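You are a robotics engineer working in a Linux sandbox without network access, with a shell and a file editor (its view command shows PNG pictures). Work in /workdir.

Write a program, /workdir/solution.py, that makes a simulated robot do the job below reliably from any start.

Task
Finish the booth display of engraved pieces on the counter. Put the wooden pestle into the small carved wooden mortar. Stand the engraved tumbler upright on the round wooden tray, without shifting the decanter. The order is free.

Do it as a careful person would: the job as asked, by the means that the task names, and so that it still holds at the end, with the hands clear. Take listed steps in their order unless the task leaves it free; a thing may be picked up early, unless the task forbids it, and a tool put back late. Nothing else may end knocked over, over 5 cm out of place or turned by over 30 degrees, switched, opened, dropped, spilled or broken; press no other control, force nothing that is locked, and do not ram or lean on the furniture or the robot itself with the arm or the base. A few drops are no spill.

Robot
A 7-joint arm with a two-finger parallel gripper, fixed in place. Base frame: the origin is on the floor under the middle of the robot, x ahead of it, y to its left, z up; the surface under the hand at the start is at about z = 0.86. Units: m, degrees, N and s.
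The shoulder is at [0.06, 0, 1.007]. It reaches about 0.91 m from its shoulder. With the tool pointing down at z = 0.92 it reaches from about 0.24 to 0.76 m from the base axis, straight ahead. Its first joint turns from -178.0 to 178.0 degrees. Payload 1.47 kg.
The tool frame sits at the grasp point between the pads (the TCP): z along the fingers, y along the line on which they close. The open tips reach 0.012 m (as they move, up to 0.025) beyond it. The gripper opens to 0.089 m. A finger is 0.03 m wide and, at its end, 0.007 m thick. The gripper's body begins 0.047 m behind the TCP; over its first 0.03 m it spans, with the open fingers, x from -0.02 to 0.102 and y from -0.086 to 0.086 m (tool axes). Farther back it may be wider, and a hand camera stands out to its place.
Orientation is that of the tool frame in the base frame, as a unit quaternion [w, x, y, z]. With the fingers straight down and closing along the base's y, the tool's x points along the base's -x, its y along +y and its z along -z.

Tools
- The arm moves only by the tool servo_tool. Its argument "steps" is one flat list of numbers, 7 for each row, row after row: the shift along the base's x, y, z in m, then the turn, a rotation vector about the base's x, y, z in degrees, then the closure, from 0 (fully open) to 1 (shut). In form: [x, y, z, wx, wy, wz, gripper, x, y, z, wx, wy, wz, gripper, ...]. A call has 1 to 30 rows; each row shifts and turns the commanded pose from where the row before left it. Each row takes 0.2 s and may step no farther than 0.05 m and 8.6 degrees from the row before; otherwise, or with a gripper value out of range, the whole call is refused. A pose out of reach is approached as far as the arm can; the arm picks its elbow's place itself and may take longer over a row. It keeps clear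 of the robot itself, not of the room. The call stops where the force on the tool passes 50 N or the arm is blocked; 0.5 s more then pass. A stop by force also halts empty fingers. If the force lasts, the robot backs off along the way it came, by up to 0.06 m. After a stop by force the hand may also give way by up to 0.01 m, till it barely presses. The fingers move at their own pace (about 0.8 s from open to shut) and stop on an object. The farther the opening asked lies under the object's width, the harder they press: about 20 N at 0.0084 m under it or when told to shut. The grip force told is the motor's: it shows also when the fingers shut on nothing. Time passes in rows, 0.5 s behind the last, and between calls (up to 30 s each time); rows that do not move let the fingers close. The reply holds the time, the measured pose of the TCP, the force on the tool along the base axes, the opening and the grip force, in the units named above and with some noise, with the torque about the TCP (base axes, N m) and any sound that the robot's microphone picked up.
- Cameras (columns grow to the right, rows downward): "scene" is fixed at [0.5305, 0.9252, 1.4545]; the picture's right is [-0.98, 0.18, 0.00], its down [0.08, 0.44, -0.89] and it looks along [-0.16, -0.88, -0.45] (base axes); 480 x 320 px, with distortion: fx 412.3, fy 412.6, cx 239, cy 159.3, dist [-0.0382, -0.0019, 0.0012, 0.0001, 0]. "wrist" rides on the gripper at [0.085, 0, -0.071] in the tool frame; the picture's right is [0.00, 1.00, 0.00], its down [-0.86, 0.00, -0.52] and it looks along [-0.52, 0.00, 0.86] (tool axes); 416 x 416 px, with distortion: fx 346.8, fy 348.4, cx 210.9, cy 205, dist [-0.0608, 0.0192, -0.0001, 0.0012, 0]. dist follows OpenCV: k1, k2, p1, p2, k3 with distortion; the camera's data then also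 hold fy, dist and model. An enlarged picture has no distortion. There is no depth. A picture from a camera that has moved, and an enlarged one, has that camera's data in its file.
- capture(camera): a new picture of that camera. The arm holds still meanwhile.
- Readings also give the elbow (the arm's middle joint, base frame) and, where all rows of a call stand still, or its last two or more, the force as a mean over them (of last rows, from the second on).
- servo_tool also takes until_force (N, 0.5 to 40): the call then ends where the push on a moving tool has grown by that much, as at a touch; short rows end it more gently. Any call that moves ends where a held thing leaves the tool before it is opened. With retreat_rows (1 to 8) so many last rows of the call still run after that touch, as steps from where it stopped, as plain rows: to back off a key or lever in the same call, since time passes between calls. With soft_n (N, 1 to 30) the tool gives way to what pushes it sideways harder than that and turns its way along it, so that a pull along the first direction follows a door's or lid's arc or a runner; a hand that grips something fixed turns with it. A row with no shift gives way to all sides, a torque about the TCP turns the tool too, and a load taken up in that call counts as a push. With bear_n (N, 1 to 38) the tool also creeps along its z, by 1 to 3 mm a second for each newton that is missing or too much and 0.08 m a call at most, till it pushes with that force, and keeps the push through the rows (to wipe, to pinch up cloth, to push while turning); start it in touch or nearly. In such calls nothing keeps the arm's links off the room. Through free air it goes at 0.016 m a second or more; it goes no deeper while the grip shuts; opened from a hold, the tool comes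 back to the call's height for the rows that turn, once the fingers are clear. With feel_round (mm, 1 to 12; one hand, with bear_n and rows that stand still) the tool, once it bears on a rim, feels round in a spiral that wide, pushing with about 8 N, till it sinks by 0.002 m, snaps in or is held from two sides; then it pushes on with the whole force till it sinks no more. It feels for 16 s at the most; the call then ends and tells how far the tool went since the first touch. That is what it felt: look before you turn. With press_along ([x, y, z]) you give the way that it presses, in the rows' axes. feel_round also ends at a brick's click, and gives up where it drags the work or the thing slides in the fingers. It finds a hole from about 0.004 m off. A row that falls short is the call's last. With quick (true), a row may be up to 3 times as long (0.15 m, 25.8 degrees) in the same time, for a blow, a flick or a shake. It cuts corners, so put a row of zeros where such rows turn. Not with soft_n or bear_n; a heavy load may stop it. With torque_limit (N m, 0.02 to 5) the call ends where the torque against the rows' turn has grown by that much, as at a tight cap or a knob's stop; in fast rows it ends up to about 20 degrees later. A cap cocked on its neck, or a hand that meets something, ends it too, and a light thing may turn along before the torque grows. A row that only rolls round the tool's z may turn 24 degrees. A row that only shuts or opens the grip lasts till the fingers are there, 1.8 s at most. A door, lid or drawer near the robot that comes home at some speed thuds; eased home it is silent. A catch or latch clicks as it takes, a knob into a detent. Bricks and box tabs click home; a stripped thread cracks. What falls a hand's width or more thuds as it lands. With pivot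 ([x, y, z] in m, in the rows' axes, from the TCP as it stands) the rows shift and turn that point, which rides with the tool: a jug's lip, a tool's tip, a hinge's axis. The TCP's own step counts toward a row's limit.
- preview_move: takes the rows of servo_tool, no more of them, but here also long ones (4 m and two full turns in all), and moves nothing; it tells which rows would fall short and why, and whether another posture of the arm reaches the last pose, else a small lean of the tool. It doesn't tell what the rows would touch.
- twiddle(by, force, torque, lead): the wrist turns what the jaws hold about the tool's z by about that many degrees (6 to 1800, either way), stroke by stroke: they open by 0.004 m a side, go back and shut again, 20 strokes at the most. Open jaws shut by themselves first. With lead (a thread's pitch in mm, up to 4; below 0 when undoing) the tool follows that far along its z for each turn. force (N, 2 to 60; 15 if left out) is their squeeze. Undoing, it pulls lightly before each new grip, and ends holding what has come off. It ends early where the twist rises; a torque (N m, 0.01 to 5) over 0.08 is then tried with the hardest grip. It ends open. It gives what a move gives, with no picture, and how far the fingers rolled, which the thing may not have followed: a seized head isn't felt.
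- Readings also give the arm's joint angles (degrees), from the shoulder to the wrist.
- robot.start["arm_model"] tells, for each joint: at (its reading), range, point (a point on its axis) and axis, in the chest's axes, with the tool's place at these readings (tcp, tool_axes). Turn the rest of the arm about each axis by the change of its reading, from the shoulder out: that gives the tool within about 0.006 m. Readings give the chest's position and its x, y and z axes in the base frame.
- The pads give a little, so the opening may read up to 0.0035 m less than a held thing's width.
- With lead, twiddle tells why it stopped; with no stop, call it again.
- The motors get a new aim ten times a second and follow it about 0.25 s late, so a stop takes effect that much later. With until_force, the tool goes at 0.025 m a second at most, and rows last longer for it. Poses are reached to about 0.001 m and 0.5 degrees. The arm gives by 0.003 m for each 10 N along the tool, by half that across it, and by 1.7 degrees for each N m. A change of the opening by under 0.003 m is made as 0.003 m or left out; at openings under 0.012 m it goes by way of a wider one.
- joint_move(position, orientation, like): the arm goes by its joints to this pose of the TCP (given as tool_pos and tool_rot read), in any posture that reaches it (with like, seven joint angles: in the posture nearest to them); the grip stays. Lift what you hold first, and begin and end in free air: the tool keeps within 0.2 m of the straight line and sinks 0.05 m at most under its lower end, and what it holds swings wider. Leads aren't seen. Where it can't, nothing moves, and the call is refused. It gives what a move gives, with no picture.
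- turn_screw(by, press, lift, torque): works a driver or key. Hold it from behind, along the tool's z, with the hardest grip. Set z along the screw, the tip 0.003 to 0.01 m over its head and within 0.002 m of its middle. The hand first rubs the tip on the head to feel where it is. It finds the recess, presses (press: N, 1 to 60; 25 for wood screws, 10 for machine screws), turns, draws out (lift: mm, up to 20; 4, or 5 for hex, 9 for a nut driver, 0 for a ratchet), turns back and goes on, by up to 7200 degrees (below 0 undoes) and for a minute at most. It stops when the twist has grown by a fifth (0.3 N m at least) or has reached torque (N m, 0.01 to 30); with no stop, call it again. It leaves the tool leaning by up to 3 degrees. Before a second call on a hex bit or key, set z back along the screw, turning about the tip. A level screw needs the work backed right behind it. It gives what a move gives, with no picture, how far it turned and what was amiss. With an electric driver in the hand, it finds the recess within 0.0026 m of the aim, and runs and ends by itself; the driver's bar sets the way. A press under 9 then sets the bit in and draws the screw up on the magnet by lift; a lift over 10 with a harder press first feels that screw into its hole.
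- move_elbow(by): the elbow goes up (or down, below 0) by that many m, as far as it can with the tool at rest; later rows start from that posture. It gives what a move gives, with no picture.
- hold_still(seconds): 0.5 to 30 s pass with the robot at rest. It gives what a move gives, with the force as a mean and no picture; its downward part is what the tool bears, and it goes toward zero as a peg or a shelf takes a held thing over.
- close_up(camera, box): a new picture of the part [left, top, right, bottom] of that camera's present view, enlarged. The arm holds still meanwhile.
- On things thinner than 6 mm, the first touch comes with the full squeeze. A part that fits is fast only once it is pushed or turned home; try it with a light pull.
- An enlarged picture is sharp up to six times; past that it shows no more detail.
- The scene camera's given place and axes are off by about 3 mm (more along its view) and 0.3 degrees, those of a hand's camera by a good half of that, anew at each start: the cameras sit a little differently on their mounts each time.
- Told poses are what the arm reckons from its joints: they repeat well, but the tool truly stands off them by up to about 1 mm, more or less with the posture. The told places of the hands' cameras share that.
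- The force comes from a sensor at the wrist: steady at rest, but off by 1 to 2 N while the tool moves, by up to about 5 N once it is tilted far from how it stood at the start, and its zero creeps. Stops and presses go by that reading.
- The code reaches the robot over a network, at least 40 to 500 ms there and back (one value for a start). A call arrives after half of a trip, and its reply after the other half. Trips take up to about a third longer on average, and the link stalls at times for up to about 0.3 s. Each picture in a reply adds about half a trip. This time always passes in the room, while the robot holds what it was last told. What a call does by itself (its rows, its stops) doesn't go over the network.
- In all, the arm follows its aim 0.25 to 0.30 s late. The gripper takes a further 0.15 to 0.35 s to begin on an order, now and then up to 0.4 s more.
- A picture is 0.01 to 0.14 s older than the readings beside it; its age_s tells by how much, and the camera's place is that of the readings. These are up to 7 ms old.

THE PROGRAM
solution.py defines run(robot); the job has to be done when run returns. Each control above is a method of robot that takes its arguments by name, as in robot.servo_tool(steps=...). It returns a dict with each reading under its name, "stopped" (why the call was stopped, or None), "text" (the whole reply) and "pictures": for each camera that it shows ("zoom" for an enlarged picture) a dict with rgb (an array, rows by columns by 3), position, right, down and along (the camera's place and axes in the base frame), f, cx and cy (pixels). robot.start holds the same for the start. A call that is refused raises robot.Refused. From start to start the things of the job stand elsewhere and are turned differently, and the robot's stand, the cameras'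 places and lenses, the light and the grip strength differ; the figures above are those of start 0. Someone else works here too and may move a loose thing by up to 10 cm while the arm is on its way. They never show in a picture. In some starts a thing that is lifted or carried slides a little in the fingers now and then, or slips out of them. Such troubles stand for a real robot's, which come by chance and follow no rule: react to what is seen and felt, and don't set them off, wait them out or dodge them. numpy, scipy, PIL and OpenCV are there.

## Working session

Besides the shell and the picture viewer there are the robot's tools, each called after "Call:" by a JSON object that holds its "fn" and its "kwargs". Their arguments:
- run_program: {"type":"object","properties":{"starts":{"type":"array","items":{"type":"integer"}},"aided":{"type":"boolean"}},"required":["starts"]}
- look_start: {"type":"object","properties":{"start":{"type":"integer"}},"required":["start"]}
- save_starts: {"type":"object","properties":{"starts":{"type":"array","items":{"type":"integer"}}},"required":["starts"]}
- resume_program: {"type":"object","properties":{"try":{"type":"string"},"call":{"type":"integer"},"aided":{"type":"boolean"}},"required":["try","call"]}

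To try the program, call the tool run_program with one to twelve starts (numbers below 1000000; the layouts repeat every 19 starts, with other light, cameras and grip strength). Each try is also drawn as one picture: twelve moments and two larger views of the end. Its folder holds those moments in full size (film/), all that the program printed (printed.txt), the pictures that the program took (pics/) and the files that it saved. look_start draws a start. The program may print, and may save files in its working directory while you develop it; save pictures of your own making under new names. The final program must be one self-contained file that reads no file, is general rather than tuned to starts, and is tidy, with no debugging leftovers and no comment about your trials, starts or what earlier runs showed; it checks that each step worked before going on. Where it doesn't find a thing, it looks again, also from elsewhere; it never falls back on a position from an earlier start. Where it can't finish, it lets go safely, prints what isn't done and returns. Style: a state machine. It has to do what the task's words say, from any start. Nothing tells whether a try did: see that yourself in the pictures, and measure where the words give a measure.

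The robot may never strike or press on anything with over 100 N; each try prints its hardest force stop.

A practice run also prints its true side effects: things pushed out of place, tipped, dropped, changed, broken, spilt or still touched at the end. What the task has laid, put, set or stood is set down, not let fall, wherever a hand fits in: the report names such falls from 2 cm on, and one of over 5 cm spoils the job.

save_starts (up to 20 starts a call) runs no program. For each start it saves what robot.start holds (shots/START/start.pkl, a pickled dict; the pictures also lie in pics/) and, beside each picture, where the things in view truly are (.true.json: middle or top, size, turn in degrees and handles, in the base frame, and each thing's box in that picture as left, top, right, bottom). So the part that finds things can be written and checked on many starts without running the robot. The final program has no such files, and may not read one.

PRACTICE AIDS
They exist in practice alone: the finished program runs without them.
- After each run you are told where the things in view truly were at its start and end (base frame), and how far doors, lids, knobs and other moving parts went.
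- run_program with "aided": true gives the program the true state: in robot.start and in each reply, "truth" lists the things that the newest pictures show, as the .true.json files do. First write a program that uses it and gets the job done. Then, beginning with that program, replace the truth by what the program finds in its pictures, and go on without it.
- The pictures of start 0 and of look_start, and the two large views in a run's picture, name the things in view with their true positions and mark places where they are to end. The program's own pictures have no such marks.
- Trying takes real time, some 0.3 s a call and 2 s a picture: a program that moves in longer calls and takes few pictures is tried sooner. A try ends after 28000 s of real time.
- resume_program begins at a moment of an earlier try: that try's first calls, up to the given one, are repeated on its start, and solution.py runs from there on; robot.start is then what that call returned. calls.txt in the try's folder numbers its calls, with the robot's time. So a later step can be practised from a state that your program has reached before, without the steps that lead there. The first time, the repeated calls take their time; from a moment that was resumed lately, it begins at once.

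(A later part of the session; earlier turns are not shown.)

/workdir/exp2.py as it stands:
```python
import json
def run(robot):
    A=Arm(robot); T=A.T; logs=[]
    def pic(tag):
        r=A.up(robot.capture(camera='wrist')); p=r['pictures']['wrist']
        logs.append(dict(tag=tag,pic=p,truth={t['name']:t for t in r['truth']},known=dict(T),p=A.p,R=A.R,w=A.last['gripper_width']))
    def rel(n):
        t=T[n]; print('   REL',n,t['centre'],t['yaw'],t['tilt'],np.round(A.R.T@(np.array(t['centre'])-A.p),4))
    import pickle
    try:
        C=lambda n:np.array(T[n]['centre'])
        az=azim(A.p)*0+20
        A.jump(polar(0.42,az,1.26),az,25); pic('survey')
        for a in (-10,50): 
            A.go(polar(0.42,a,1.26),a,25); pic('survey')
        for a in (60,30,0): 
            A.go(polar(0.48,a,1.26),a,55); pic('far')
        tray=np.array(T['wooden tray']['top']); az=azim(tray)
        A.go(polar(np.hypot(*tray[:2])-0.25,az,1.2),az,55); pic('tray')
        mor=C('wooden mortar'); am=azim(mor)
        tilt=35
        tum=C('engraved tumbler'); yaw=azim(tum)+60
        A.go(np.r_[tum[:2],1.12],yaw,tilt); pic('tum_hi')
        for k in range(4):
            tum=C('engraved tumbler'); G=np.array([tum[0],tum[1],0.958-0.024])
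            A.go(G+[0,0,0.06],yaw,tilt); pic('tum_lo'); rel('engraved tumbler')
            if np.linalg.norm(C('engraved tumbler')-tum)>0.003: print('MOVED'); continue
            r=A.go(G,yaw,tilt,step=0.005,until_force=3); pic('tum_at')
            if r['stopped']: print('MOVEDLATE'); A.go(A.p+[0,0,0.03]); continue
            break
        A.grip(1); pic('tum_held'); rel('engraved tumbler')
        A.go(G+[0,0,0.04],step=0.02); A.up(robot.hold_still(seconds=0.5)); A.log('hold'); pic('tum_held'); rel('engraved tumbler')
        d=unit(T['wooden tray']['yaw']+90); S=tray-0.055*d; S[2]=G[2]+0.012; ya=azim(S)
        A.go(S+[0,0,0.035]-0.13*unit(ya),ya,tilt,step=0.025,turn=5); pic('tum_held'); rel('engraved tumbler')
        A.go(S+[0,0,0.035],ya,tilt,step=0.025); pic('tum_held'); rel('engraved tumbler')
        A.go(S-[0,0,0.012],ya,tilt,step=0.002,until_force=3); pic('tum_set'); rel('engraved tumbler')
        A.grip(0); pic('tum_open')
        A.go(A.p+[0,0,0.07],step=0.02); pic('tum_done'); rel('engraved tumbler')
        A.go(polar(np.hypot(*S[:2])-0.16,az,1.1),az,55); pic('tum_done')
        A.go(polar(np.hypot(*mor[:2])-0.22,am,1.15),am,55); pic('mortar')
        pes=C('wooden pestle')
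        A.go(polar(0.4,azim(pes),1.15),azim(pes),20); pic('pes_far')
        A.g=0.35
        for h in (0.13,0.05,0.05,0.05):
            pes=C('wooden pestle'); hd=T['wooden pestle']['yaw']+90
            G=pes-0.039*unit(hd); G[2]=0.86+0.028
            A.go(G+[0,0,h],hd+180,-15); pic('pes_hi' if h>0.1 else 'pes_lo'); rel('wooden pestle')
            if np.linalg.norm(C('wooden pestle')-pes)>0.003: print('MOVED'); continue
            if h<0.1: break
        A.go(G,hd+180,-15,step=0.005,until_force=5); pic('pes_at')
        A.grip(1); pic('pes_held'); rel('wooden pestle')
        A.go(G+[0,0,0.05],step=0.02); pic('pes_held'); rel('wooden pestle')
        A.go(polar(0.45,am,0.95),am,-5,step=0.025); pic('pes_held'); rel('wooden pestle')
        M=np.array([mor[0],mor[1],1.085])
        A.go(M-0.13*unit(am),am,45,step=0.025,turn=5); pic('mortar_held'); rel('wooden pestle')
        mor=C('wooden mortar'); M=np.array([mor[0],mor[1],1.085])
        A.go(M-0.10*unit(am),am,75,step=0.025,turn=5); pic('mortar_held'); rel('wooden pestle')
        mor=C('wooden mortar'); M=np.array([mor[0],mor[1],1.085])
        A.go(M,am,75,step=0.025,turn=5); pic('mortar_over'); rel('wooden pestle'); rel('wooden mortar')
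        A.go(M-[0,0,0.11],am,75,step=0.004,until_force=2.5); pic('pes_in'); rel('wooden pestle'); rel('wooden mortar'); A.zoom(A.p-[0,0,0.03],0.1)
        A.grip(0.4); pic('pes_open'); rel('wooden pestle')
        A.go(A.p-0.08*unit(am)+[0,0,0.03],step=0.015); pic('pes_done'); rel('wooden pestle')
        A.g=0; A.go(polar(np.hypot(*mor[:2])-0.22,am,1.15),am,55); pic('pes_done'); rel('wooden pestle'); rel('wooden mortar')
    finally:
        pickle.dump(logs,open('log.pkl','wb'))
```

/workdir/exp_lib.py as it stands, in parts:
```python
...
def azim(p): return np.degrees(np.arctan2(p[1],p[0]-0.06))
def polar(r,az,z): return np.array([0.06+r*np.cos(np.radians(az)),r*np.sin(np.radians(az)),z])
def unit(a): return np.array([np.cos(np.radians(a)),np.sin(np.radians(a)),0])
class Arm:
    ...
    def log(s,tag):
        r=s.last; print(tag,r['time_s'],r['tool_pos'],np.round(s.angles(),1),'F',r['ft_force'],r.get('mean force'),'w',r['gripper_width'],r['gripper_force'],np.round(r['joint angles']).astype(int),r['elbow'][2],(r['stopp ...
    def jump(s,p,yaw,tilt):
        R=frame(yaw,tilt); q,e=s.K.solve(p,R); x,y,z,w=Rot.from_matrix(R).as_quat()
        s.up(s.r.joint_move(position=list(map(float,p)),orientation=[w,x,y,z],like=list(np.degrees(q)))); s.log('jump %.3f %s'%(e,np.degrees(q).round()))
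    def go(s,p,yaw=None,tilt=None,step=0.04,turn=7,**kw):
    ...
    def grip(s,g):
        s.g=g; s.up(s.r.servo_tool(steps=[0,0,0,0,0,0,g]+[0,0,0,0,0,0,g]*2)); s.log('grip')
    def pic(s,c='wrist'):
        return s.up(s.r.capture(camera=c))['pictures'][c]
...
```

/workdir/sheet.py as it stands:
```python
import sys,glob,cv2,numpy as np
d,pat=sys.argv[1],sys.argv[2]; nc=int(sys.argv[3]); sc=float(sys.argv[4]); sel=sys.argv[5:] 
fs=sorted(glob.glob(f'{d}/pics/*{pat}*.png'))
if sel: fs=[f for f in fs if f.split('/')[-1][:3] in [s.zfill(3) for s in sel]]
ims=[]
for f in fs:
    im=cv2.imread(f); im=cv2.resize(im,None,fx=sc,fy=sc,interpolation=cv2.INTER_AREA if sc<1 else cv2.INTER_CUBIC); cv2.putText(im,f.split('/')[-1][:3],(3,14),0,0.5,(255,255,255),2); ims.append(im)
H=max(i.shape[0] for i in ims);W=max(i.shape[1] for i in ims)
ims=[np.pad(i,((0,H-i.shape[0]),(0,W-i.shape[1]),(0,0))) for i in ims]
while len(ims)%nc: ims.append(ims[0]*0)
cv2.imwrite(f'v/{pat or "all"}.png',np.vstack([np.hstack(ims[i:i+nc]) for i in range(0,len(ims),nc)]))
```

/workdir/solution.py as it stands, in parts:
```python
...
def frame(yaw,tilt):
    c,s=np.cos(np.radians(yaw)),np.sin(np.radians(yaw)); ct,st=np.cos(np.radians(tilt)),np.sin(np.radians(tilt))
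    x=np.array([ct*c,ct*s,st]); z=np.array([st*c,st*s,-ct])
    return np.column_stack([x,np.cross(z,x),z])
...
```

View /workdir/v/wrist.png

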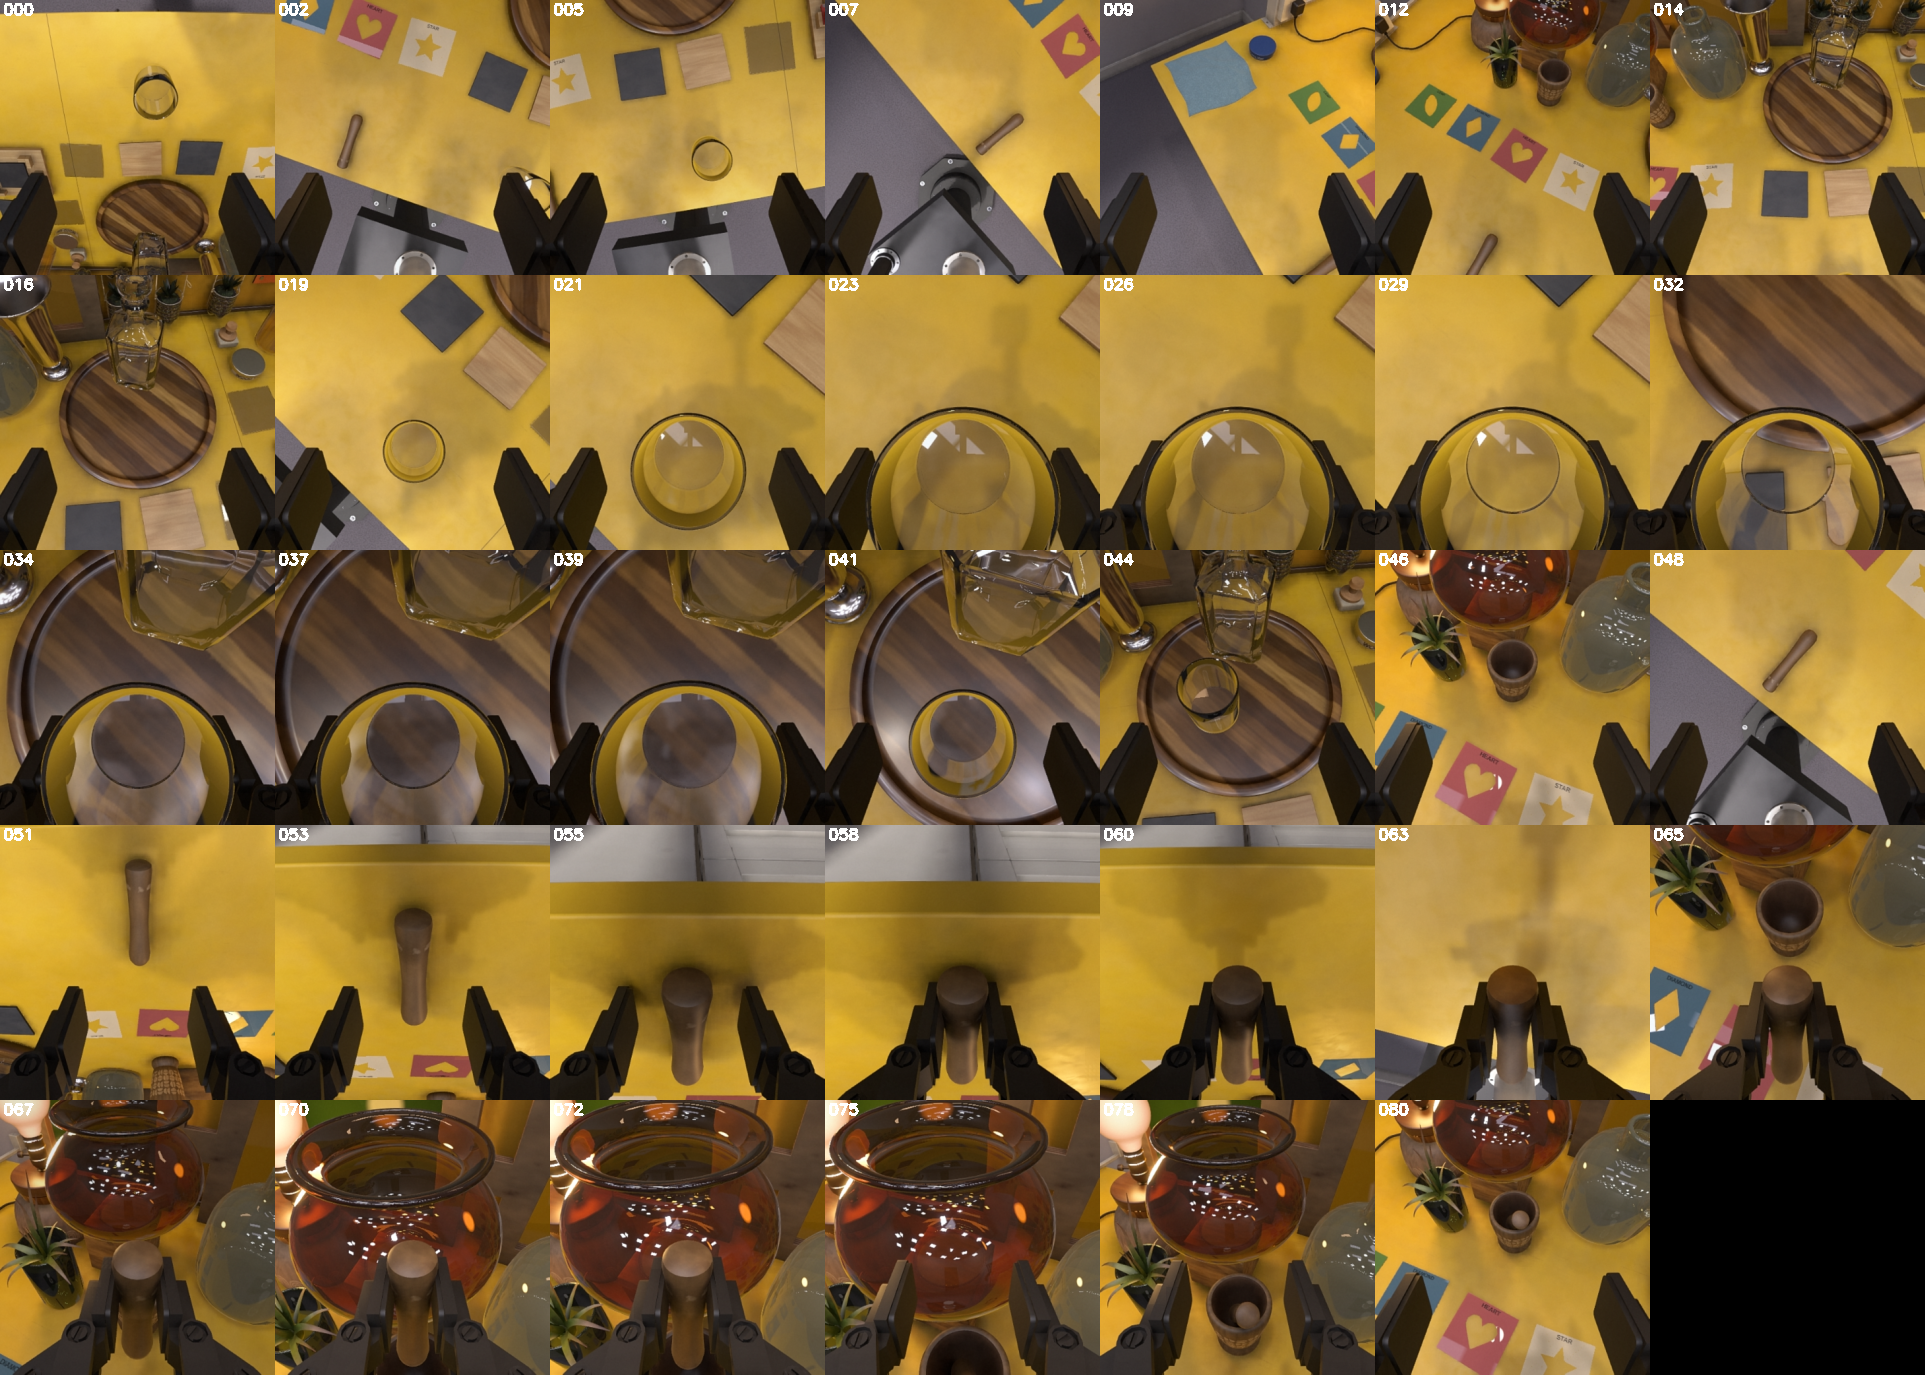

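View /workdir/v/zoom.png

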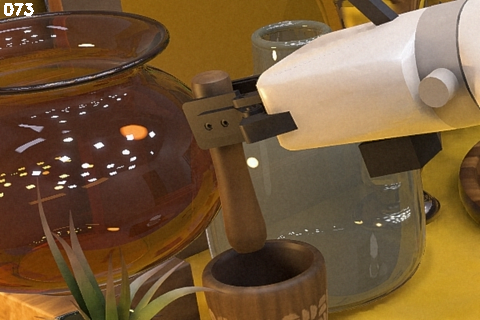

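```bash
cd /workdir; python3 - <<'E'
s=open('exp2.py').read()
s=s.replace("def run(robot):\n","def run(robot):\n    import sys\n    sys.stdout=open('out.txt','w',buffering=1)\n")
s=s.replace("""        az=azim(A.p)*0+20
        A.jump(polar(0.42,az,1.26),az,25); pic('survey')
        for a in (-10,50): 
            A.go(polar(0.42,a,1.26),a,25); pic('survey')
        for a in (60,30,0): 
            A.go(polar(0.48,a,1.26),a,55); pic('far')
""","""        A.jump(polar(0.36,-20,1.26),-20,28); pic('survey')
        for a in (15,50,85): 
            A.go(polar(0.36,a,1.26),a,28); pic('survey')
        for a in (70,35,0): 
            A.go(polar(0.52,a,1.26),a,50); pic('far')
""")
s=s.replace("d=unit(T['wooden tray']['yaw']+90);","d=unit(az);")
s=s.replace("hd+180,-15","hd+180,-25").replace("G=pes-0.039*unit(hd); G[2]=0.86+0.028","G=pes-0.044*unit(hd); G[2]=0.86+0.030")
s=s.replace("""        A.go(M-0.10*unit(am),am,75,step=0.025,turn=5); pic('mortar_held'); rel('wooden pestle')
        mor=C('wooden mortar'); M=np.array([mor[0],mor[1],1.085])
        A.go(M,am,75,step=0.025,turn=5); pic('mortar_over'); rel('wooden pestle'); rel('wooden mortar')
        A.go(M-[0,0,0.11],am,75,step=0.004,until_force=2.5);""","""        pc=A.R.T@(C('wooden pestle')-A.p); tip=frame(am,75)@(pc+0.061*np.array([-np.cos(np.radians(25)),0,np.sin(np.radians(25))]))
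        M=np.array([mor[0],mor[1],0.98])-tip-0.005*unit(am)
        A.go(M-0.06*unit(am),am,75,step=0.025,turn=5); pic('mortar_held'); rel('wooden pestle')
        A.go(M,am,75,step=0.02,turn=5); pic('mortar_over'); rel('wooden pestle'); rel('wooden mortar')
        A.go(M-[0,0,0.1]+0.007*unit(am),am,75,step=0.004,until_force=2.5);""")
s=s.replace("M-0.13*unit(am),am,45","M-0.13*unit(am),am,42").replace("A.grip(0.4)","A.grip(0.5)")
open('exp2.py','w').write(s)
E
cat k.tmp exp_lib.py exp2.py > solution.py
```

```text
(no output)
```

Call:
{"fn": "run_program", "kwargs": {"starts": [0,1,2,4,5,6,8,9,10,11,12,13], "aided": true}}

```text
start 0: the program crashed; ended at 20 s after 14 calls; force stops 0; side effects: none; picture: runs/007_start0/film.png
truly, at the start (base frame, m): wooden pestle middle [0.289, 0.27, 0.872], turned -90.0 degrees; wooden mortar middle [0.673, 0.22, 0.912], turned -41.0 degrees; engraved tumbler middle [0.317, 0.1, 0.909], turned 73.0 degrees; wooden tray top [0.745, -0.097, 0.872], turned -90.0 degrees; slate coaster middle [0.518, 0.01, 0.862], turned -92.0 degrees; star stencil middle [0.535, 0.18, 0.86], turned -87.0 degrees; wooden coaster middle [0.52, -0.13, 0.862], turned -87.0 degrees; heart stencil middle [0.53, 0.315, 0.86], turned -94.0 degrees
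truly, at the end (base frame, m): wooden pestle middle [0.289, 0.27, 0.872], turned -90.0 degrees; wooden mortar middle [0.673, 0.22, 0.912], turned -41.0 degrees; engraved tumbler middle [0.317, 0.1, 0.909], turned 73.0 degrees; wooden tray top [0.745, -0.097, 0.872], turned -90.0 degrees; glass stopper middle [0.828, -0.104, 1.087], turned -110.0 degrees; slate coaster middle [0.518, 0.01, 0.862], turned -92.0 degrees; glass decanter middle [0.828, -0.104, 0.974], turned -110.0 degrees; wooden coaster middle [0.52, -0.13, 0.862], turned -87.0 degrees; trumpet vase middle [0.875, 0.08, 0.969], turned -90.0 degrees; wooden tray middle [0.745, -0.097, 0.871], turned -138.0 degrees; fern plant middle [0.958, -0.191, 1.258], turned -91.0 degrees; trailing plant middle [0.966, -0.083, 1.087], turned -90.0 degrees; star stencil middle [0.535, 0.18, 0.86], turned -87.0 degrees
Traceback (most recent call last):
  File "solution.py", line 103, in run
    tray=np.array(T['wooden tray']['top']); az=azim(tray)
                  ~~~~~~~~~~~~~~~~^^^^^^^
KeyError: 'top'

start 1: the program ran to its end; ended at 101 s after 70 calls; force stops 0; side effects: none; picture: runs/007_start1/film.png
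truly, at the start (base frame, m): wooden pestle middle [0.049, 0.431, 0.872], turned -45.0 degrees; wooden mortar middle [0.355, 0.657, 0.912], turned 56.0 degrees; engraved tumbler middle [0.37, 0.269, 0.909], turned -20.0 degrees; wooden tray top [0.631, 0.494, 0.872], turned -45.0 degrees; wooden coaster middle [0.495, 0.311, 0.862], turned -42.0 degrees; glass tile middle [0.601, 0.212, 0.862], turned -47.0 degrees
truly, at the end (base frame, m): wooden pestle middle [0.349, 0.643, 0.953], turned 161.0 degrees; wooden mortar middle [0.355, 0.657, 0.912], turned 56.0 degrees; engraved tumbler middle [0.588, 0.458, 0.921], turned -83.0 degrees; wooden tray top [0.631, 0.494, 0.872], turned -45.0 degrees; star stencil middle [0.286, 0.541, 0.86], turned -42.0 degrees; slate coaster middle [0.394, 0.409, 0.862], turned -47.0 degrees; heart stencil middle [0.187, 0.633, 0.86], turned -49.0 degrees; wooden coaster middle [0.495, 0.311, 0.862], turned -42.0 degrees; air plant middle [0.206, 0.842, 1.011], turned -45.0 degrees; bottle vase middle [0.485, 0.76, 0.962], turned -45.0 degrees; diamond stencil middle [0.095, 0.732, 0.86], turned -43.0 degrees; glass stopper middle [0.694, 0.548, 1.087], turned -65.0 degrees; round vase middle [0.333, 0.889, 1.035], turned -45.0 degrees; trumpet vase middle [0.597, 0.711, 0.969], turned -45.0 degrees
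truly, parts that move: red turn button turns from 0 (shut) to 90 (open) degrees: -0 at the start, -0 to -0 on the way, -0 at the end; black turn button turns from 0 (shut) to 90 (open) degrees: 0 at the start, 0 to 0 on the way, 0 at the end; first string upper planter turns from 0 (shut) to 12 (open) degrees: -0 at the start, -0 to -0 on the way, -0 at the end; first string lowest planter turns from 0 (shut) to 12 (open) degrees: 0 at the start, 0 to 0 on the way, 0 at the end; first string lower planter turns from 0 (shut) to 12 (open) degrees: 0 at the start, 0 to 0 on the way, 0 at the end; top left drawer unit drawer slides from 0 (shut) to 475 (open) mm: 0 at the start, 0 to 0 on the way, 0 at the end; left counter cupboard door turns from 0 (shut) to 108 (open) degrees: 0 at the start, 0 to 0 on the way, 0 at the end

start 2: the program ran to its end; ended at 99 s after 74 calls; force stops 0; side effects: none; picture: runs/007_start2/film.png
truly, at the start (base frame, m): wooden pestle middle [0.289, 0.22, 0.872], turned -90.0 degrees; wooden mortar middle [0.681, 0.14, 0.912], turned 172.0 degrees; engraved tumbler middle [0.335, -0.2, 0.909], turned 15.0 degrees; wooden tray top [0.745, -0.147, 0.872], turned -90.0 degrees; star stencil middle [0.535, 0.13, 0.86], turned -87.0 degrees; heart stencil middle [0.53, 0.265, 0.86], turned -94.0 degrees; slate coaster middle [0.518, -0.04, 0.862], turned -92.0 degrees
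truly, at the end (base frame, m): wooden pestle middle [0.667, 0.136, 0.953], turned 91.0 degrees; wooden mortar middle [0.681, 0.14, 0.912], turned 172.0 degrees; engraved tumbler middle [0.692, -0.136, 0.921], turned -18.0 degrees; wooden tray top [0.745, -0.147, 0.872], turned -90.0 degrees; star stencil middle [0.535, 0.13, 0.86], turned -87.0 degrees; slate coaster middle [0.518, -0.04, 0.862], turned -92.0 degrees; heart stencil middle [0.53, 0.265, 0.86], turned -94.0 degrees; bottle vase middle [0.831, 0.144, 0.962], turned -90.0 degrees; air plant middle [0.691, 0.399, 1.011], turned -90.0 degrees; round vase middle [0.814, 0.342, 1.035], turned -90.0 degrees; glass stopper middle [0.828, -0.153, 1.087], turned -110.0 degrees; wooden coaster middle [0.52, -0.18, 0.862], turned -87.0 degrees; trumpet vase middle [0.875, 0.031, 0.969], turned -90.0 degrees; diamond stencil middle [0.535, 0.4, 0.86], turned -88.0 degrees; glass planter middle [0.7, 0.408, 0.917], turned -90.0 degrees; wooden tray middle [0.745, -0.147, 0.871], turned -138.0 degrees
truly, parts that move: first string upper planter turns from 0 (shut) to 12 (open) degrees: -0 at the start, -0 to -0 on the way, -0 at the end; first string lower planter turns from 0 (shut) to 12 (open) degrees: 0 at the start, 0 to 0 on the way, 0 at the end; red turn button turns from 0 (shut) to 90 (open) degrees: -0 at the start, -0 to -0 on the way, -0 at the end; first string lowest planter turns from 0 (shut) to 12 (open) degrees: 0 at the start, 0 to 0 on the way, 0 at the end; top left drawer unit drawer slides from 0 (shut) to 475 (open) mm: 0 at the start, 0 to 0 on the way, 0 at the end; left counter cupboard door turns from 0 (shut) to 108 (open) degrees: 0 at the start, 0 to 0 on the way, 0 at the end

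start 4: the program ran to its end; ended at 87 s after 70 calls; force stops 0; side effects: none; picture: runs/007_start4/film.png
truly, at the start (base frame, m): wooden pestle middle [0.084, 0.395, 0.872], turned -45.0 degrees; wooden mortar middle [0.366, 0.608, 0.912], turned -31.0 degrees; engraved tumbler middle [0.414, 0.227, 0.909], turned 70.0 degrees; wooden tray top [0.666, 0.458, 0.872], turned -45.0 degrees; slate coaster middle [0.43, 0.374, 0.862], turned -47.0 degrees; star stencil middle [0.322, 0.506, 0.86], turned -42.0 degrees
truly, at the end (base frame, m): wooden pestle middle [0.36, 0.594, 0.953], turned 166.0 degrees; wooden mortar middle [0.366, 0.608, 0.912], turned -31.0 degrees; engraved tumbler middle [0.621, 0.425, 0.921], turned 12.0 degrees; wooden tray top [0.666, 0.458, 0.872], turned -45.0 degrees; star stencil middle [0.322, 0.506, 0.86], turned -42.0 degrees; slate coaster middle [0.43, 0.374, 0.862], turned -47.0 degrees; heart stencil middle [0.223, 0.598, 0.86], turned -49.0 degrees; air plant middle [0.242, 0.806, 1.011], turned -45.0 degrees; wooden coaster middle [0.53, 0.276, 0.862], turned -42.0 degrees; diamond stencil middle [0.131, 0.697, 0.86], turned -43.0 degrees; bottle vase middle [0.521, 0.725, 0.962], turned -45.0 degrees; round vase middle [0.368, 0.853, 1.035], turned -45.0 degrees
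truly, parts that move: red turn button turns from 0 (shut) to 90 (open) degrees: -0 at the start, -0 to -0 on the way, -0 at the end; black turn button turns from 0 (shut) to 90 (open) degrees: 0 at the start, 0 to 0 on the way, 0 at the end; first string upper planter turns from 0 (shut) to 12 (open) degrees: -0 at the start, -0 to -0 on the way, -0 at the end; first string lowest planter turns from 0 (shut) to 12 (open) degrees: 0 at the start, 0 to 0 on the way, 0 at the end; first string lower planter turns from 0 (shut) to 12 (open) degrees: 0 at the start, 0 to 0 on the way, 0 at the end; top left drawer unit drawer slides from 0 (shut) to 475 (open) mm: 0 at the start, 0 to 0 on the way, 0 at the end; left counter cupboard door turns from 0 (shut) to 108 (open) degrees: 0 at the start, 0 to 0 on the way, 0 at the end

start 5: the program crashed; ended at 21 s after 14 calls; force stops 0; side effects: none; picture: runs/007_start5/film.png
truly, at the start (base frame, m): wooden pestle middle [0.289, 0.27, 0.872], turned -90.0 degrees; wooden mortar middle [0.651, 0.201, 0.912], turned 4.0 degrees; engraved tumbler middle [0.374, 0.051, 0.909], turned -132.0 degrees; wooden tray top [0.745, -0.097, 0.872], turned -90.0 degrees
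truly, at the end (base frame, m): wooden pestle middle [0.289, 0.27, 0.872], turned -90.0 degrees; wooden mortar middle [0.651, 0.201, 0.912], turned 4.0 degrees; engraved tumbler middle [0.374, 0.051, 0.909], turned -132.0 degrees; wooden tray top [0.745, -0.097, 0.872], turned -90.0 degrees; glass stopper middle [0.828, -0.104, 1.087], turned -110.0 degrees; slate coaster middle [0.518, 0.01, 0.862], turned -92.0 degrees; glass decanter middle [0.828, -0.104, 0.974], turned -110.0 degrees; wooden coaster middle [0.52, -0.13, 0.862], turned -87.0 degrees; trumpet vase middle [0.875, 0.08, 0.969], turned -90.0 degrees; fern plant middle [0.958, -0.191, 1.258], turned -91.0 degrees; wooden tray middle [0.745, -0.097, 0.871], turned -138.0 degrees; trailing plant middle [0.966, -0.083, 1.087], turned -90.0 degrees; star stencil middle [0.535, 0.18, 0.86], turned -87.0 degrees
Traceback (most recent call last):
  File "solution.py", line 103, in run
    tray=np.array(T['wooden tray']['top']); az=azim(tray)
                  ~~~~~~~~~~~~~~~~^^^^^^^
KeyError: 'top'

start 6: the program ran to its end; ended at 93 s after 70 calls; force stops 0; side effects: none; picture: runs/007_start6/film.png
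truly, at the start (base frame, m): wooden pestle middle [0.049, 0.431, 0.872], turned -45.0 degrees; wooden mortar middle [0.351, 0.688, 0.912], turned -132.0 degrees; engraved tumbler middle [0.3, 0.229, 0.909], turned 86.0 degrees; wooden tray top [0.631, 0.494, 0.872], turned -45.0 degrees; wooden coaster middle [0.495, 0.311, 0.862], turned -42.0 degrees; slate coaster middle [0.395, 0.409, 0.862], turned -47.0 degrees; glass tile middle [0.601, 0.212, 0.862], turned -47.0 degrees
truly, at the end (base frame, m): wooden pestle middle [0.346, 0.674, 0.953], turned 157.0 degrees; wooden mortar middle [0.351, 0.688, 0.912], turned -133.0 degrees; engraved tumbler middle [0.59, 0.458, 0.921], turned 23.0 degrees; wooden tray top [0.631, 0.494, 0.872], turned -45.0 degrees; star stencil middle [0.286, 0.541, 0.86], turned -42.0 degrees; slate coaster middle [0.395, 0.409, 0.862], turned -47.0 degrees; heart stencil middle [0.187, 0.633, 0.86], turned -49.0 degrees; air plant middle [0.207, 0.842, 1.011], turned -45.0 degrees; bottle vase middle [0.486, 0.76, 0.962], turned -45.0 degrees; round vase middle [0.333, 0.888, 1.035], turned -45.0 degrees; diamond stencil middle [0.095, 0.732, 0.86], turned -43.0 degrees; wooden coaster middle [0.495, 0.311, 0.862], turned -42.0 degrees; glass stopper middle [0.694, 0.548, 1.087], turned -65.0 degrees; trumpet vase middle [0.597, 0.711, 0.969], turned -45.0 degrees; glass planter middle [0.206, 0.854, 0.917], turned -45.0 degrees
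truly, parts that move: red turn button turns from 0 (shut) to 90 (open) degrees: -0 at the start, -0 to -0 on the way, -0 at the end; black turn button turns from 0 (shut) to 90 (open) degrees: 0 at the start, 0 to 0 on the way, 0 at the end; first string upper planter turns from 0 (shut) to 12 (open) degrees: -0 at the start, -0 to -0 on the way, -0 at the end; first string lowest planter turns from 0 (shut) to 12 (open) degrees: 0 at the start, 0 to 0 on the way, 0 at the end; first string lower planter turns from 0 (shut) to 12 (open) degrees: 0 at the start, 0 to 0 on the way, 0 at the end; top left drawer unit drawer slides from 0 (shut) to 475 (open) mm: 0 at the start, 0 to 0 on the way, 0 at the end; left counter cupboard door turns from 0 (shut) to 108 (open) degrees: 0 at the start, 0 to 0 on the way, 0 at the end

start 8: the program ran to its end; ended at 92 s after 74 calls; force stops 0; side effects: tumbler tipped; picture: runs/007_start8/film.png
truly, at the start (base frame, m): wooden pestle middle [0.049, 0.431, 0.872], turned -45.0 degrees; wooden mortar middle [0.262, 0.719, 0.912], turned 148.0 degrees; engraved tumbler middle [0.288, 0.292, 0.909], turned 12.0 degrees; wooden tray top [0.631, 0.494, 0.872], turned -45.0 degrees; slate coaster middle [0.394, 0.409, 0.862], turned -47.0 degrees; wooden coaster middle [0.495, 0.311, 0.862], turned -42.0 degrees
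truly, at the end (base frame, m): wooden pestle middle [0.258, 0.704, 0.954], turned 165.0 degrees; wooden mortar middle [0.262, 0.719, 0.912], turned 148.0 degrees; wooden tray top [0.631, 0.494, 0.872], turned -45.0 degrees; star stencil middle [0.286, 0.541, 0.86], turned -42.0 degrees; heart stencil middle [0.187, 0.633, 0.86], turned -49.0 degrees; air plant middle [0.206, 0.842, 1.011], turned -45.0 degrees; slate coaster middle [0.416, 0.425, 0.862], turned -44.0 degrees; diamond stencil middle [0.095, 0.732, 0.86], turned -43.0 degrees; round vase middle [0.333, 0.889, 1.035], turned -45.0 degrees; glass planter middle [0.206, 0.854, 0.917], turned -45.0 degrees; bottle vase middle [0.485, 0.76, 0.962], turned -45.0 degrees
truly, parts that move: red turn button turns from 0 (shut) to 90 (open) degrees: -0 at the start, -0 to -0 on the way, -0 at the end; black turn button turns from 0 (shut) to 90 (open) degrees: 0 at the start, 0 to 0 on the way, 0 at the end; first string upper planter turns from 0 (shut) to 12 (open) degrees: -0 at the start, -0 to -0 on the way, -0 at the end; first string lowest planter turns from 0 (shut) to 12 (open) degrees: 0 at the start, 0 to 0 on the way, 0 at the end; first string lower planter turns from 0 (shut) to 12 (open) degrees: 0 at the start, 0 to 0 on the way, 0 at the end; second string lowest planter turns from 0 (shut) to 12 (open) degrees: 0 at the start, 0 to 0 on the way, 0 at the end; top left drawer unit drawer slides from 0 (shut) to 475 (open) mm: 0 at the start, 0 to 0 on the way, 0 at the end; left counter cupboard door turns from 0 (shut) to 108 (open) degrees: 0 at the start, 0 to 0 on the way, 0 at the end

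start 9: the program ran to its end; ended at 96 s after 70 calls; force stops 0; side effects: none; picture: runs/007_start9/film.png
truly, at the start (base frame, m): wooden pestle middle [0.049, 0.431, 0.872], turned -45.0 degrees; wooden mortar middle [0.349, 0.641, 0.912], turned -90.0 degrees; engraved tumbler middle [0.258, 0.27, 0.909], turned -11.0 degrees; wooden tray top [0.631, 0.494, 0.872], turned -45.0 degrees
truly, at the end (base frame, m): wooden pestle middle [0.342, 0.627, 0.953], turned 157.0 degrees; wooden mortar middle [0.349, 0.641, 0.912], turned -90.0 degrees; engraved tumbler middle [0.59, 0.457, 0.921], turned -84.0 degrees; wooden tray top [0.631, 0.494, 0.872], turned -45.0 degrees; star stencil middle [0.286, 0.541, 0.86], turned -42.0 degrees; slate coaster middle [0.394, 0.409, 0.862], turned -47.0 degrees; heart stencil middle [0.187, 0.633, 0.86], turned -49.0 degrees; wooden coaster middle [0.495, 0.311, 0.862], turned -42.0 degrees; air plant middle [0.206, 0.842, 1.011], turned -45.0 degrees; bottle vase middle [0.485, 0.76, 0.962], turned -45.0 degrees; diamond stencil middle [0.095, 0.732, 0.86], turned -43.0 degrees; glass stopper middle [0.694, 0.548, 1.087], turned -65.0 degrees; round vase middle [0.333, 0.889, 1.035], turned -45.0 degrees
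truly, parts that move: red turn button turns from 0 (shut) to 90 (open) degrees: -0 at the start, -0 to -0 on the way, -0 at the end; black turn button turns from 0 (shut) to 90 (open) degrees: 0 at the start, 0 to 0 on the way, 0 at the end; first string upper planter turns from 0 (shut) to 12 (open) degrees: -0 at the start, -0 to -0 on the way, -0 at the end; first string lowest planter turns from 0 (shut) to 12 (open) degrees: 0 at the start, 0 to 0 on the way, 0 at the end; first string lower planter turns from 0 (shut) to 12 (open) degrees: 0 at the start, 0 to 0 on the way, 0 at the end; top left drawer unit drawer slides from 0 (shut) to 475 (open) mm: 0 at the start, 0 to 0 on the way, 0 at the end; left counter cupboard door turns from 0 (shut) to 108 (open) degrees: 0 at the start, 0 to 0 on the way, 0 at the end

start 10: the program crashed; ended at 24 s after 14 calls; force stops 0; side effects: none; picture: runs/007_start10/film.png
truly, at the start (base frame, m): wooden pestle middle [0.289, 0.27, 0.872], turned -90.0 degrees; wooden mortar middle [0.71, 0.328, 0.912], turned -90.0 degrees; engraved tumbler middle [0.355, 0.134, 0.909], turned -58.0 degrees; wooden tray top [0.745, -0.097, 0.872], turned -90.0 degrees; slate coaster middle [0.518, 0.01, 0.862], turned -92.0 degrees; star stencil middle [0.535, 0.18, 0.86], turned -87.0 degrees; wooden coaster middle [0.52, -0.13, 0.862], turned -87.0 degrees
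truly, at the end (base frame, m): wooden pestle middle [0.289, 0.27, 0.872], turned -90.0 degrees; wooden mortar middle [0.71, 0.328, 0.912], turned -90.0 degrees; engraved tumbler middle [0.355, 0.134, 0.909], turned -58.0 degrees; wooden tray top [0.745, -0.097, 0.872], turned -90.0 degrees; glass stopper middle [0.828, -0.104, 1.087], turned -110.0 degrees; grass plant middle [0.949, -0.104, 1.261], turned -91.0 degrees; slate coaster middle [0.518, 0.01, 0.862], turned -92.0 degrees; first string upper planter middle [0.976, -0.085, 1.204], turned to -0.0 degrees (shut 0.0, open 12.0); first string highest planter middle [0.976, -0.085, 1.384], turned -90.0 degrees; glass decanter middle [0.828, -0.104, 0.974], turned -110.0 degrees; blue echeveria middle [0.971, -0.083, 1.383], turned -90.0 degrees; wooden coaster middle [0.52, -0.13, 0.862], turned -87.0 degrees; trumpet vase middle [0.875, 0.08, 0.969], turned -90.0 degrees; wooden tray middle [0.745, -0.097, 0.871], turned -138.0 degrees; fern plant middle [0.958, -0.191, 1.258], turned -91.0 degrees; trailing plant middle [0.966, -0.083, 1.087], turned -90.0 degrees
truly, parts that move: first string upper planter turns from 0 (shut) to 12 (open) degrees: -0 at the start, -0 to -0 on the way, -0 at the end
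Traceback (most recent call last):
  File "solution.py", line 103, in run
    tray=np.array(T['wooden tray']['top']); az=azim(tray)
                  ~~~~~~~~~~~~~~~~^^^^^^^
KeyError: 'top'

start 11: the program ran to its end; ended at 90 s after 70 calls; force stops 0; side effects: none; picture: runs/007_start11/film.png
truly, at the start (base frame, m): wooden pestle middle [0.013, 0.466, 0.872], turned -45.0 degrees; wooden mortar middle [0.266, 0.709, 0.912], turned 155.0 degrees; engraved tumbler middle [0.189, 0.393, 0.909], turned -121.0 degrees; wooden tray top [0.595, 0.529, 0.872], turned -45.0 degrees; slate coaster middle [0.359, 0.444, 0.862], turned -47.0 degrees; wooden coaster middle [0.459, 0.347, 0.862], turned -42.0 degrees; star stencil middle [0.251, 0.576, 0.86], turned -42.0 degrees; glass stopper middle [0.658, 0.583, 1.087], turned -65.0 degrees
truly, at the end (base frame, m): wooden pestle middle [0.263, 0.694, 0.953], turned 174.0 degrees; wooden mortar middle [0.266, 0.709, 0.912], turned 155.0 degrees; engraved tumbler middle [0.556, 0.492, 0.921], turned 151.0 degrees; wooden tray top [0.595, 0.529, 0.872], turned -45.0 degrees; star stencil middle [0.251, 0.576, 0.86], turned -42.0 degrees; slate coaster middle [0.359, 0.444, 0.862], turned -47.0 degrees; heart stencil middle [0.152, 0.668, 0.86], turned -49.0 degrees; air plant middle [0.171, 0.877, 1.011], turned -45.0 degrees; diamond stencil middle [0.06, 0.767, 0.86], turned -43.0 degrees; wooden coaster middle [0.459, 0.347, 0.862], turned -42.0 degrees; bottle vase middle [0.45, 0.796, 0.962], turned -45.0 degrees; round vase middle [0.298, 0.924, 1.035], turned -45.0 degrees
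truly, parts that move: red turn button turns from 0 (shut) to 90 (open) degrees: -0 at the start, -0 to -0 on the way, -0 at the end; black turn button turns from 0 (shut) to 90 (open) degrees: 0 at the start, 0 to 0 on the way, 0 at the end; first string upper planter turns from 0 (shut) to 12 (open) degrees: -0 at the start, -0 to -0 on the way, -0 at the end; second string upper planter turns from 0 (shut) to 12 (open) degrees: 0 at the start, 0 to 0 on the way, 0 at the end; first string lower planter turns from 0 (shut) to 12 (open) degrees: 0 at the start, 0 to 0 on the way, 0 at the end; second string lowest planter turns from 0 (shut) to 12 (open) degrees: 0 at the start, 0 to 0 on the way, 0 at the end; second string lower planter turns from 0 (shut) to 12 (open) degrees: 0 at the start, 0 to 0 on the way, 0 at the end; top left drawer unit drawer slides from 0 (shut) to 475 (open) mm: 0 at the start, 0 to 0 on the way, 0 at the end

start 12: the program crashed; ended at 17 s after 14 calls; force stops 0; side effects: none; picture: runs/007_start12/film.png
truly, at the start (base frame, m): wooden pestle middle [0.289, 0.32, 0.872], turned -90.0 degrees; wooden mortar middle [0.71, 0.378, 0.912], turned -90.0 degrees; engraved tumbler middle [0.32, 0.147, 0.909], turned -145.0 degrees; wooden tray top [0.745, -0.047, 0.872], turned -90.0 degrees
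truly, at the end (base frame, m): wooden pestle middle [0.289, 0.32, 0.872], turned -90.0 degrees; wooden mortar middle [0.71, 0.378, 0.912], turned -90.0 degrees; engraved tumbler middle [0.32, 0.147, 0.909], turned -145.0 degrees; wooden tray top [0.745, -0.047, 0.872], turned -90.0 degrees; glass stopper middle [0.828, -0.054, 1.087], turned -110.0 degrees; grass plant middle [0.949, -0.054, 1.261], turned -91.0 degrees; first string upper planter middle [0.976, -0.035, 1.204], turned to -0.0 degrees (shut 0.0, open 12.0); first string highest planter middle [0.976, -0.035, 1.384], turned -90.0 degrees; glass decanter middle [0.828, -0.054, 0.974], turned -110.0 degrees; slate coaster middle [0.518, 0.06, 0.862], turned -92.0 degrees; wooden coaster middle [0.52, -0.08, 0.862], turned -87.0 degrees; blue echeveria middle [0.971, -0.033, 1.383], turned -90.0 degrees; fern plant middle [0.958, -0.141, 1.258], turned -91.0 degrees; second string upper planter middle [0.976, -0.147, 1.211], turned to 0.0 degrees (shut 0.0, open 12.0); wooden tray middle [0.745, -0.047, 0.871], turned -138.0 degrees; trailing plant middle [0.966, -0.033, 1.087], turned -90.0 degrees
truly, parts that move: first string upper planter turns from 0 (shut) to 12 (open) degrees: -0 at the start, -0 to -0 on the way, -0 at the end; second string upper planter turns from 0 (shut) to 12 (open) degrees: 0 at the start, 0 to 0 on the way, 0 at the end; first string lower planter turns from 0 (shut) to 12 (open) degrees: 0 at the start, 0 to 0 on the way, 0 at the end
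Traceback (most recent call last):
  File "solution.py", line 103, in run
    tray=np.array(T['wooden tray']['top']); az=azim(tray)
                  ~~~~~~~~~~~~~~~~^^^^^^^
KeyError: 'top'

start 13: the program ran to its end; ended at 90 s after 70 calls; force stops 0; side effects: none; picture: runs/007_start13/film.png
truly, at the start (base frame, m): wooden pestle middle [0.084, 0.466, 0.872], turned -45.0 degrees; wooden mortar middle [0.394, 0.714, 0.912], turned -153.0 degrees; engraved tumbler middle [0.257, 0.268, 0.909], turned 79.0 degrees; wooden tray top [0.666, 0.529, 0.872], turned -45.0 degrees
truly, at the end (base frame, m): wooden pestle middle [0.387, 0.7, 0.953], turned 156.0 degrees; wooden mortar middle [0.394, 0.714, 0.912], turned -153.0 degrees; engraved tumbler middle [0.625, 0.494, 0.921], turned 6.0 degrees; wooden tray top [0.666, 0.529, 0.872], turned -45.0 degrees; star stencil middle [0.322, 0.576, 0.86], turned -42.0 degrees; slate coaster middle [0.43, 0.444, 0.862], turned -47.0 degrees; heart stencil middle [0.222, 0.668, 0.86], turned -49.0 degrees; air plant middle [0.242, 0.877, 1.011], turned -45.0 degrees; bottle vase middle [0.521, 0.796, 0.962], turned -45.0 degrees; round vase middle [0.368, 0.924, 1.035], turned -45.0 degrees; wooden coaster middle [0.53, 0.347, 0.862], turned -42.0 degrees; diamond stencil middle [0.131, 0.767, 0.86], turned -43.0 degrees; glass stopper middle [0.729, 0.583, 1.087], turned -65.0 degrees; trumpet vase middle [0.632, 0.747, 0.969], turned -45.0 degrees; glass planter middle [0.241, 0.89, 0.917], turned -45.0 degrees
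truly, parts that move: red turn button turns from 0 (shut) to 90 (open) degrees: -0 at the start, -0 to -0 on the way, -0 at the end; first string upper planter turns from 0 (shut) to 12 (open) degrees: -0 at the start, -0 to -0 on the way, -0 at the end; first string lowest planter turns from 0 (shut) to 12 (open) degrees: 0 at the start, 0 to 0 on the way, 0 at the end; first string lower planter turns from 0 (shut) to 12 (open) degrees: 0 at the start, 0 to 0 on the way, 0 at the end; top left drawer unit drawer slides from 0 (shut) to 475 (open) mm: 0 at the start, 0 to 0 on the way, 0 at the end; left counter cupboard door turns from 0 (shut) to 108 (open) degrees: 0 at the start, 0 to 0 on the way, 0 at the end
```

```bash
cd /workdir; sed -n 9,26p runs/007_start8/out.txt | cut -c1-200 | sed 's/\[ *[-0-9 ]*\] 1\.[0-9]*//'; cat > an.py <<'E'
import pickle,numpy as np,glob,sys
for d in sorted(glob.glob(sys.argv[1])):
    L=pickle.load(open(d+'/log.pkl','rb')); o=[]
    for l in L:
        n={'tum_held':'engraved tumbler','tum_set':'engraved tumbler','pes_held':'wooden pestle','mortar_held':'wooden pestle','mortar_over':'wooden pestle','pes_in':'wooden pestle'}.get(l['tag'])
        if n:
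            t=l['known'][n]; r=l['R'].T@(np.array(t['centre'])-l['p'])*1000
            o.append('%d,%d/%d'%(round(r[0]),round(r[2]),t['tilt']))
    print(d[5:],' '.join(o),open(d+'/out.txt').read().count('MOVED'))
E
python3 an.py 'runs/007*'; python3 sheet.py runs/007_start8 wrist 6 0.6 $(seq 20 46)
```

```text
go 22.2 [0.2882, 0.2913, 1.1203] [112.   35.3] F [-0.1, -0.2, -0.2] None w 0.089 0.0   []
go 23.8 [0.2888, 0.2923, 0.9934] [112.1  34.8] F [-0.3, -0.3, 0.1] None w 0.089 0.1   []
   REL engraved tumbler [0.245, 0.33, 0.909] 8.0 0 [-0.0061 -0.0262  0.0987]
MOVED
go 25.0 [0.2445, 0.3299, 0.9944] [112.   34.7] F [-0.2, -0.2, -0.1] None w 0.089 0.1   []
   REL engraved tumbler [0.229, 0.343, 0.909] 7.0 0 [-0.0339 -0.0093  0.0804]
MOVED
go 26.1 [0.229, 0.3432, 0.9943] [112.1  35.1] F [-0.1, 0.1, 0.1] None w 0.089 0.0   []
   REL engraved tumbler [0.229, 0.343, 0.909] 7.0 0 [-0.0492 -0.0004  0.0697]
go 29.5 [0.2293, 0.3429, 0.9341] [112.  35.] F [-0.3, -0.3, 0.4] None w 0.089 0.1   []
grip 31.5 [0.2295, 0.343, 0.9341] [112.  35.] F [-0.2, -0.2, 0.5] [-0.04, -0.14, 0.36] w 0.072 27.9   []
   REL engraved tumbler [0.229, 0.343, 0.909] 7.0 0 [-0.0143 -0.0005  0.0207]
go 32.7 [0.2295, 0.3431, 0.976] [112.  35.] F [1.2, 0.1, -0.9] None w 0.072 8.2   []
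hold 33.8 [0.2288, 0.3427, 0.976] [112.1  35.1] F [1.5, 0.9, 2.5] [1.42, 0.5, 2.0] w 0.072 27.6   []
   REL engraved tumbler [0.228, 0.347, 0.909] 4.0 0 [-0.035   0.0006  0.0573]
go 37.8 [0.433, 0.3709, 0.9831] [55.9 35.5] F [-1.7, 1.7, 4.2] None w 0.0134 28.0  stopped in row 12: the held thing left the tool; t ['stopped in row 12: the held 
   REL engraved tumbler [0.416, 0.35, 0.917] -58.0 49 [-0.0602 -0.0006  0.0383]
go 39.9 [0.5675, 0.4433, 0.9783] [43.6 34.9] F [-0.3, -0.1, 0.0] None w 0.0 22.0  stopped in row 7: the held thing left the tool; th ['stopped in row 7: the held th
007_start0  0
007_start1 -15,20/0 -15,20/0 -16,21/1 -16,21/0 -16,21/0 -33,35/90 -33,34/90 -33,35/70 -33,35/22 -33,34/11 -33,34/11 -33,34/10 0
007_start10  0
007_start11 -13,20/0 -13,21/0 -14,21/0 -13,21/0 -14,20/0 -31,35/90 -31,36/90 -31,35/69 -31,35/21 -31,36/12 -31,34/11 -31,35/11 0
007_start12  0
007_start13 -13,22/0 -14,22/0 -14,22/0 -14,21/1 -14,22/0 -32,35/90 -32,35/90 -31,35/70 -31,35/23 -32,35/10 -31,35/10 -31,36/10 0
007_start2 -14,20/0 -14,20/0 -14,20/0 -14,20/0 -15,20/0 -32,35/90 -32,35/90 -32,35/68 -32,35/21 -32,36/12 -32,35/12 -32,35/12 2
007_start4 -15,20/0 -15,20/1 -15,21/1 -15,20/0 -15,21/1 -33,35/90 -32,35/90 -31,35/69 -32,35/21 -33,35/12 -31,33/10 -31,34/10 0
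007_start5  0
007_start6 -15,21/0 -14,22/0 -15,22/0 -15,21/0 -15,21/0 -32,35/90 -32,34/90 -33,35/70 -32,34/23 -33,35/11 -32,35/10 -33,34/10 0
007_start8 -14,21/0 -35,57/0 -60,38/49 -173,-26/90 -365,-210/90 -33,35/90 -32,34/90 -33,34/70 -33,35/23 -33,34/10 -33,34/10 -33,35/10 2
007_start9 -15,21/0 -15,21/0 -16,21/1 -16,21/0 -15,21/0 -32,34/90 -32,33/90 -32,34/71 -33,34/23 -33,33/9 -33,33/9 -33,34/10 0
```

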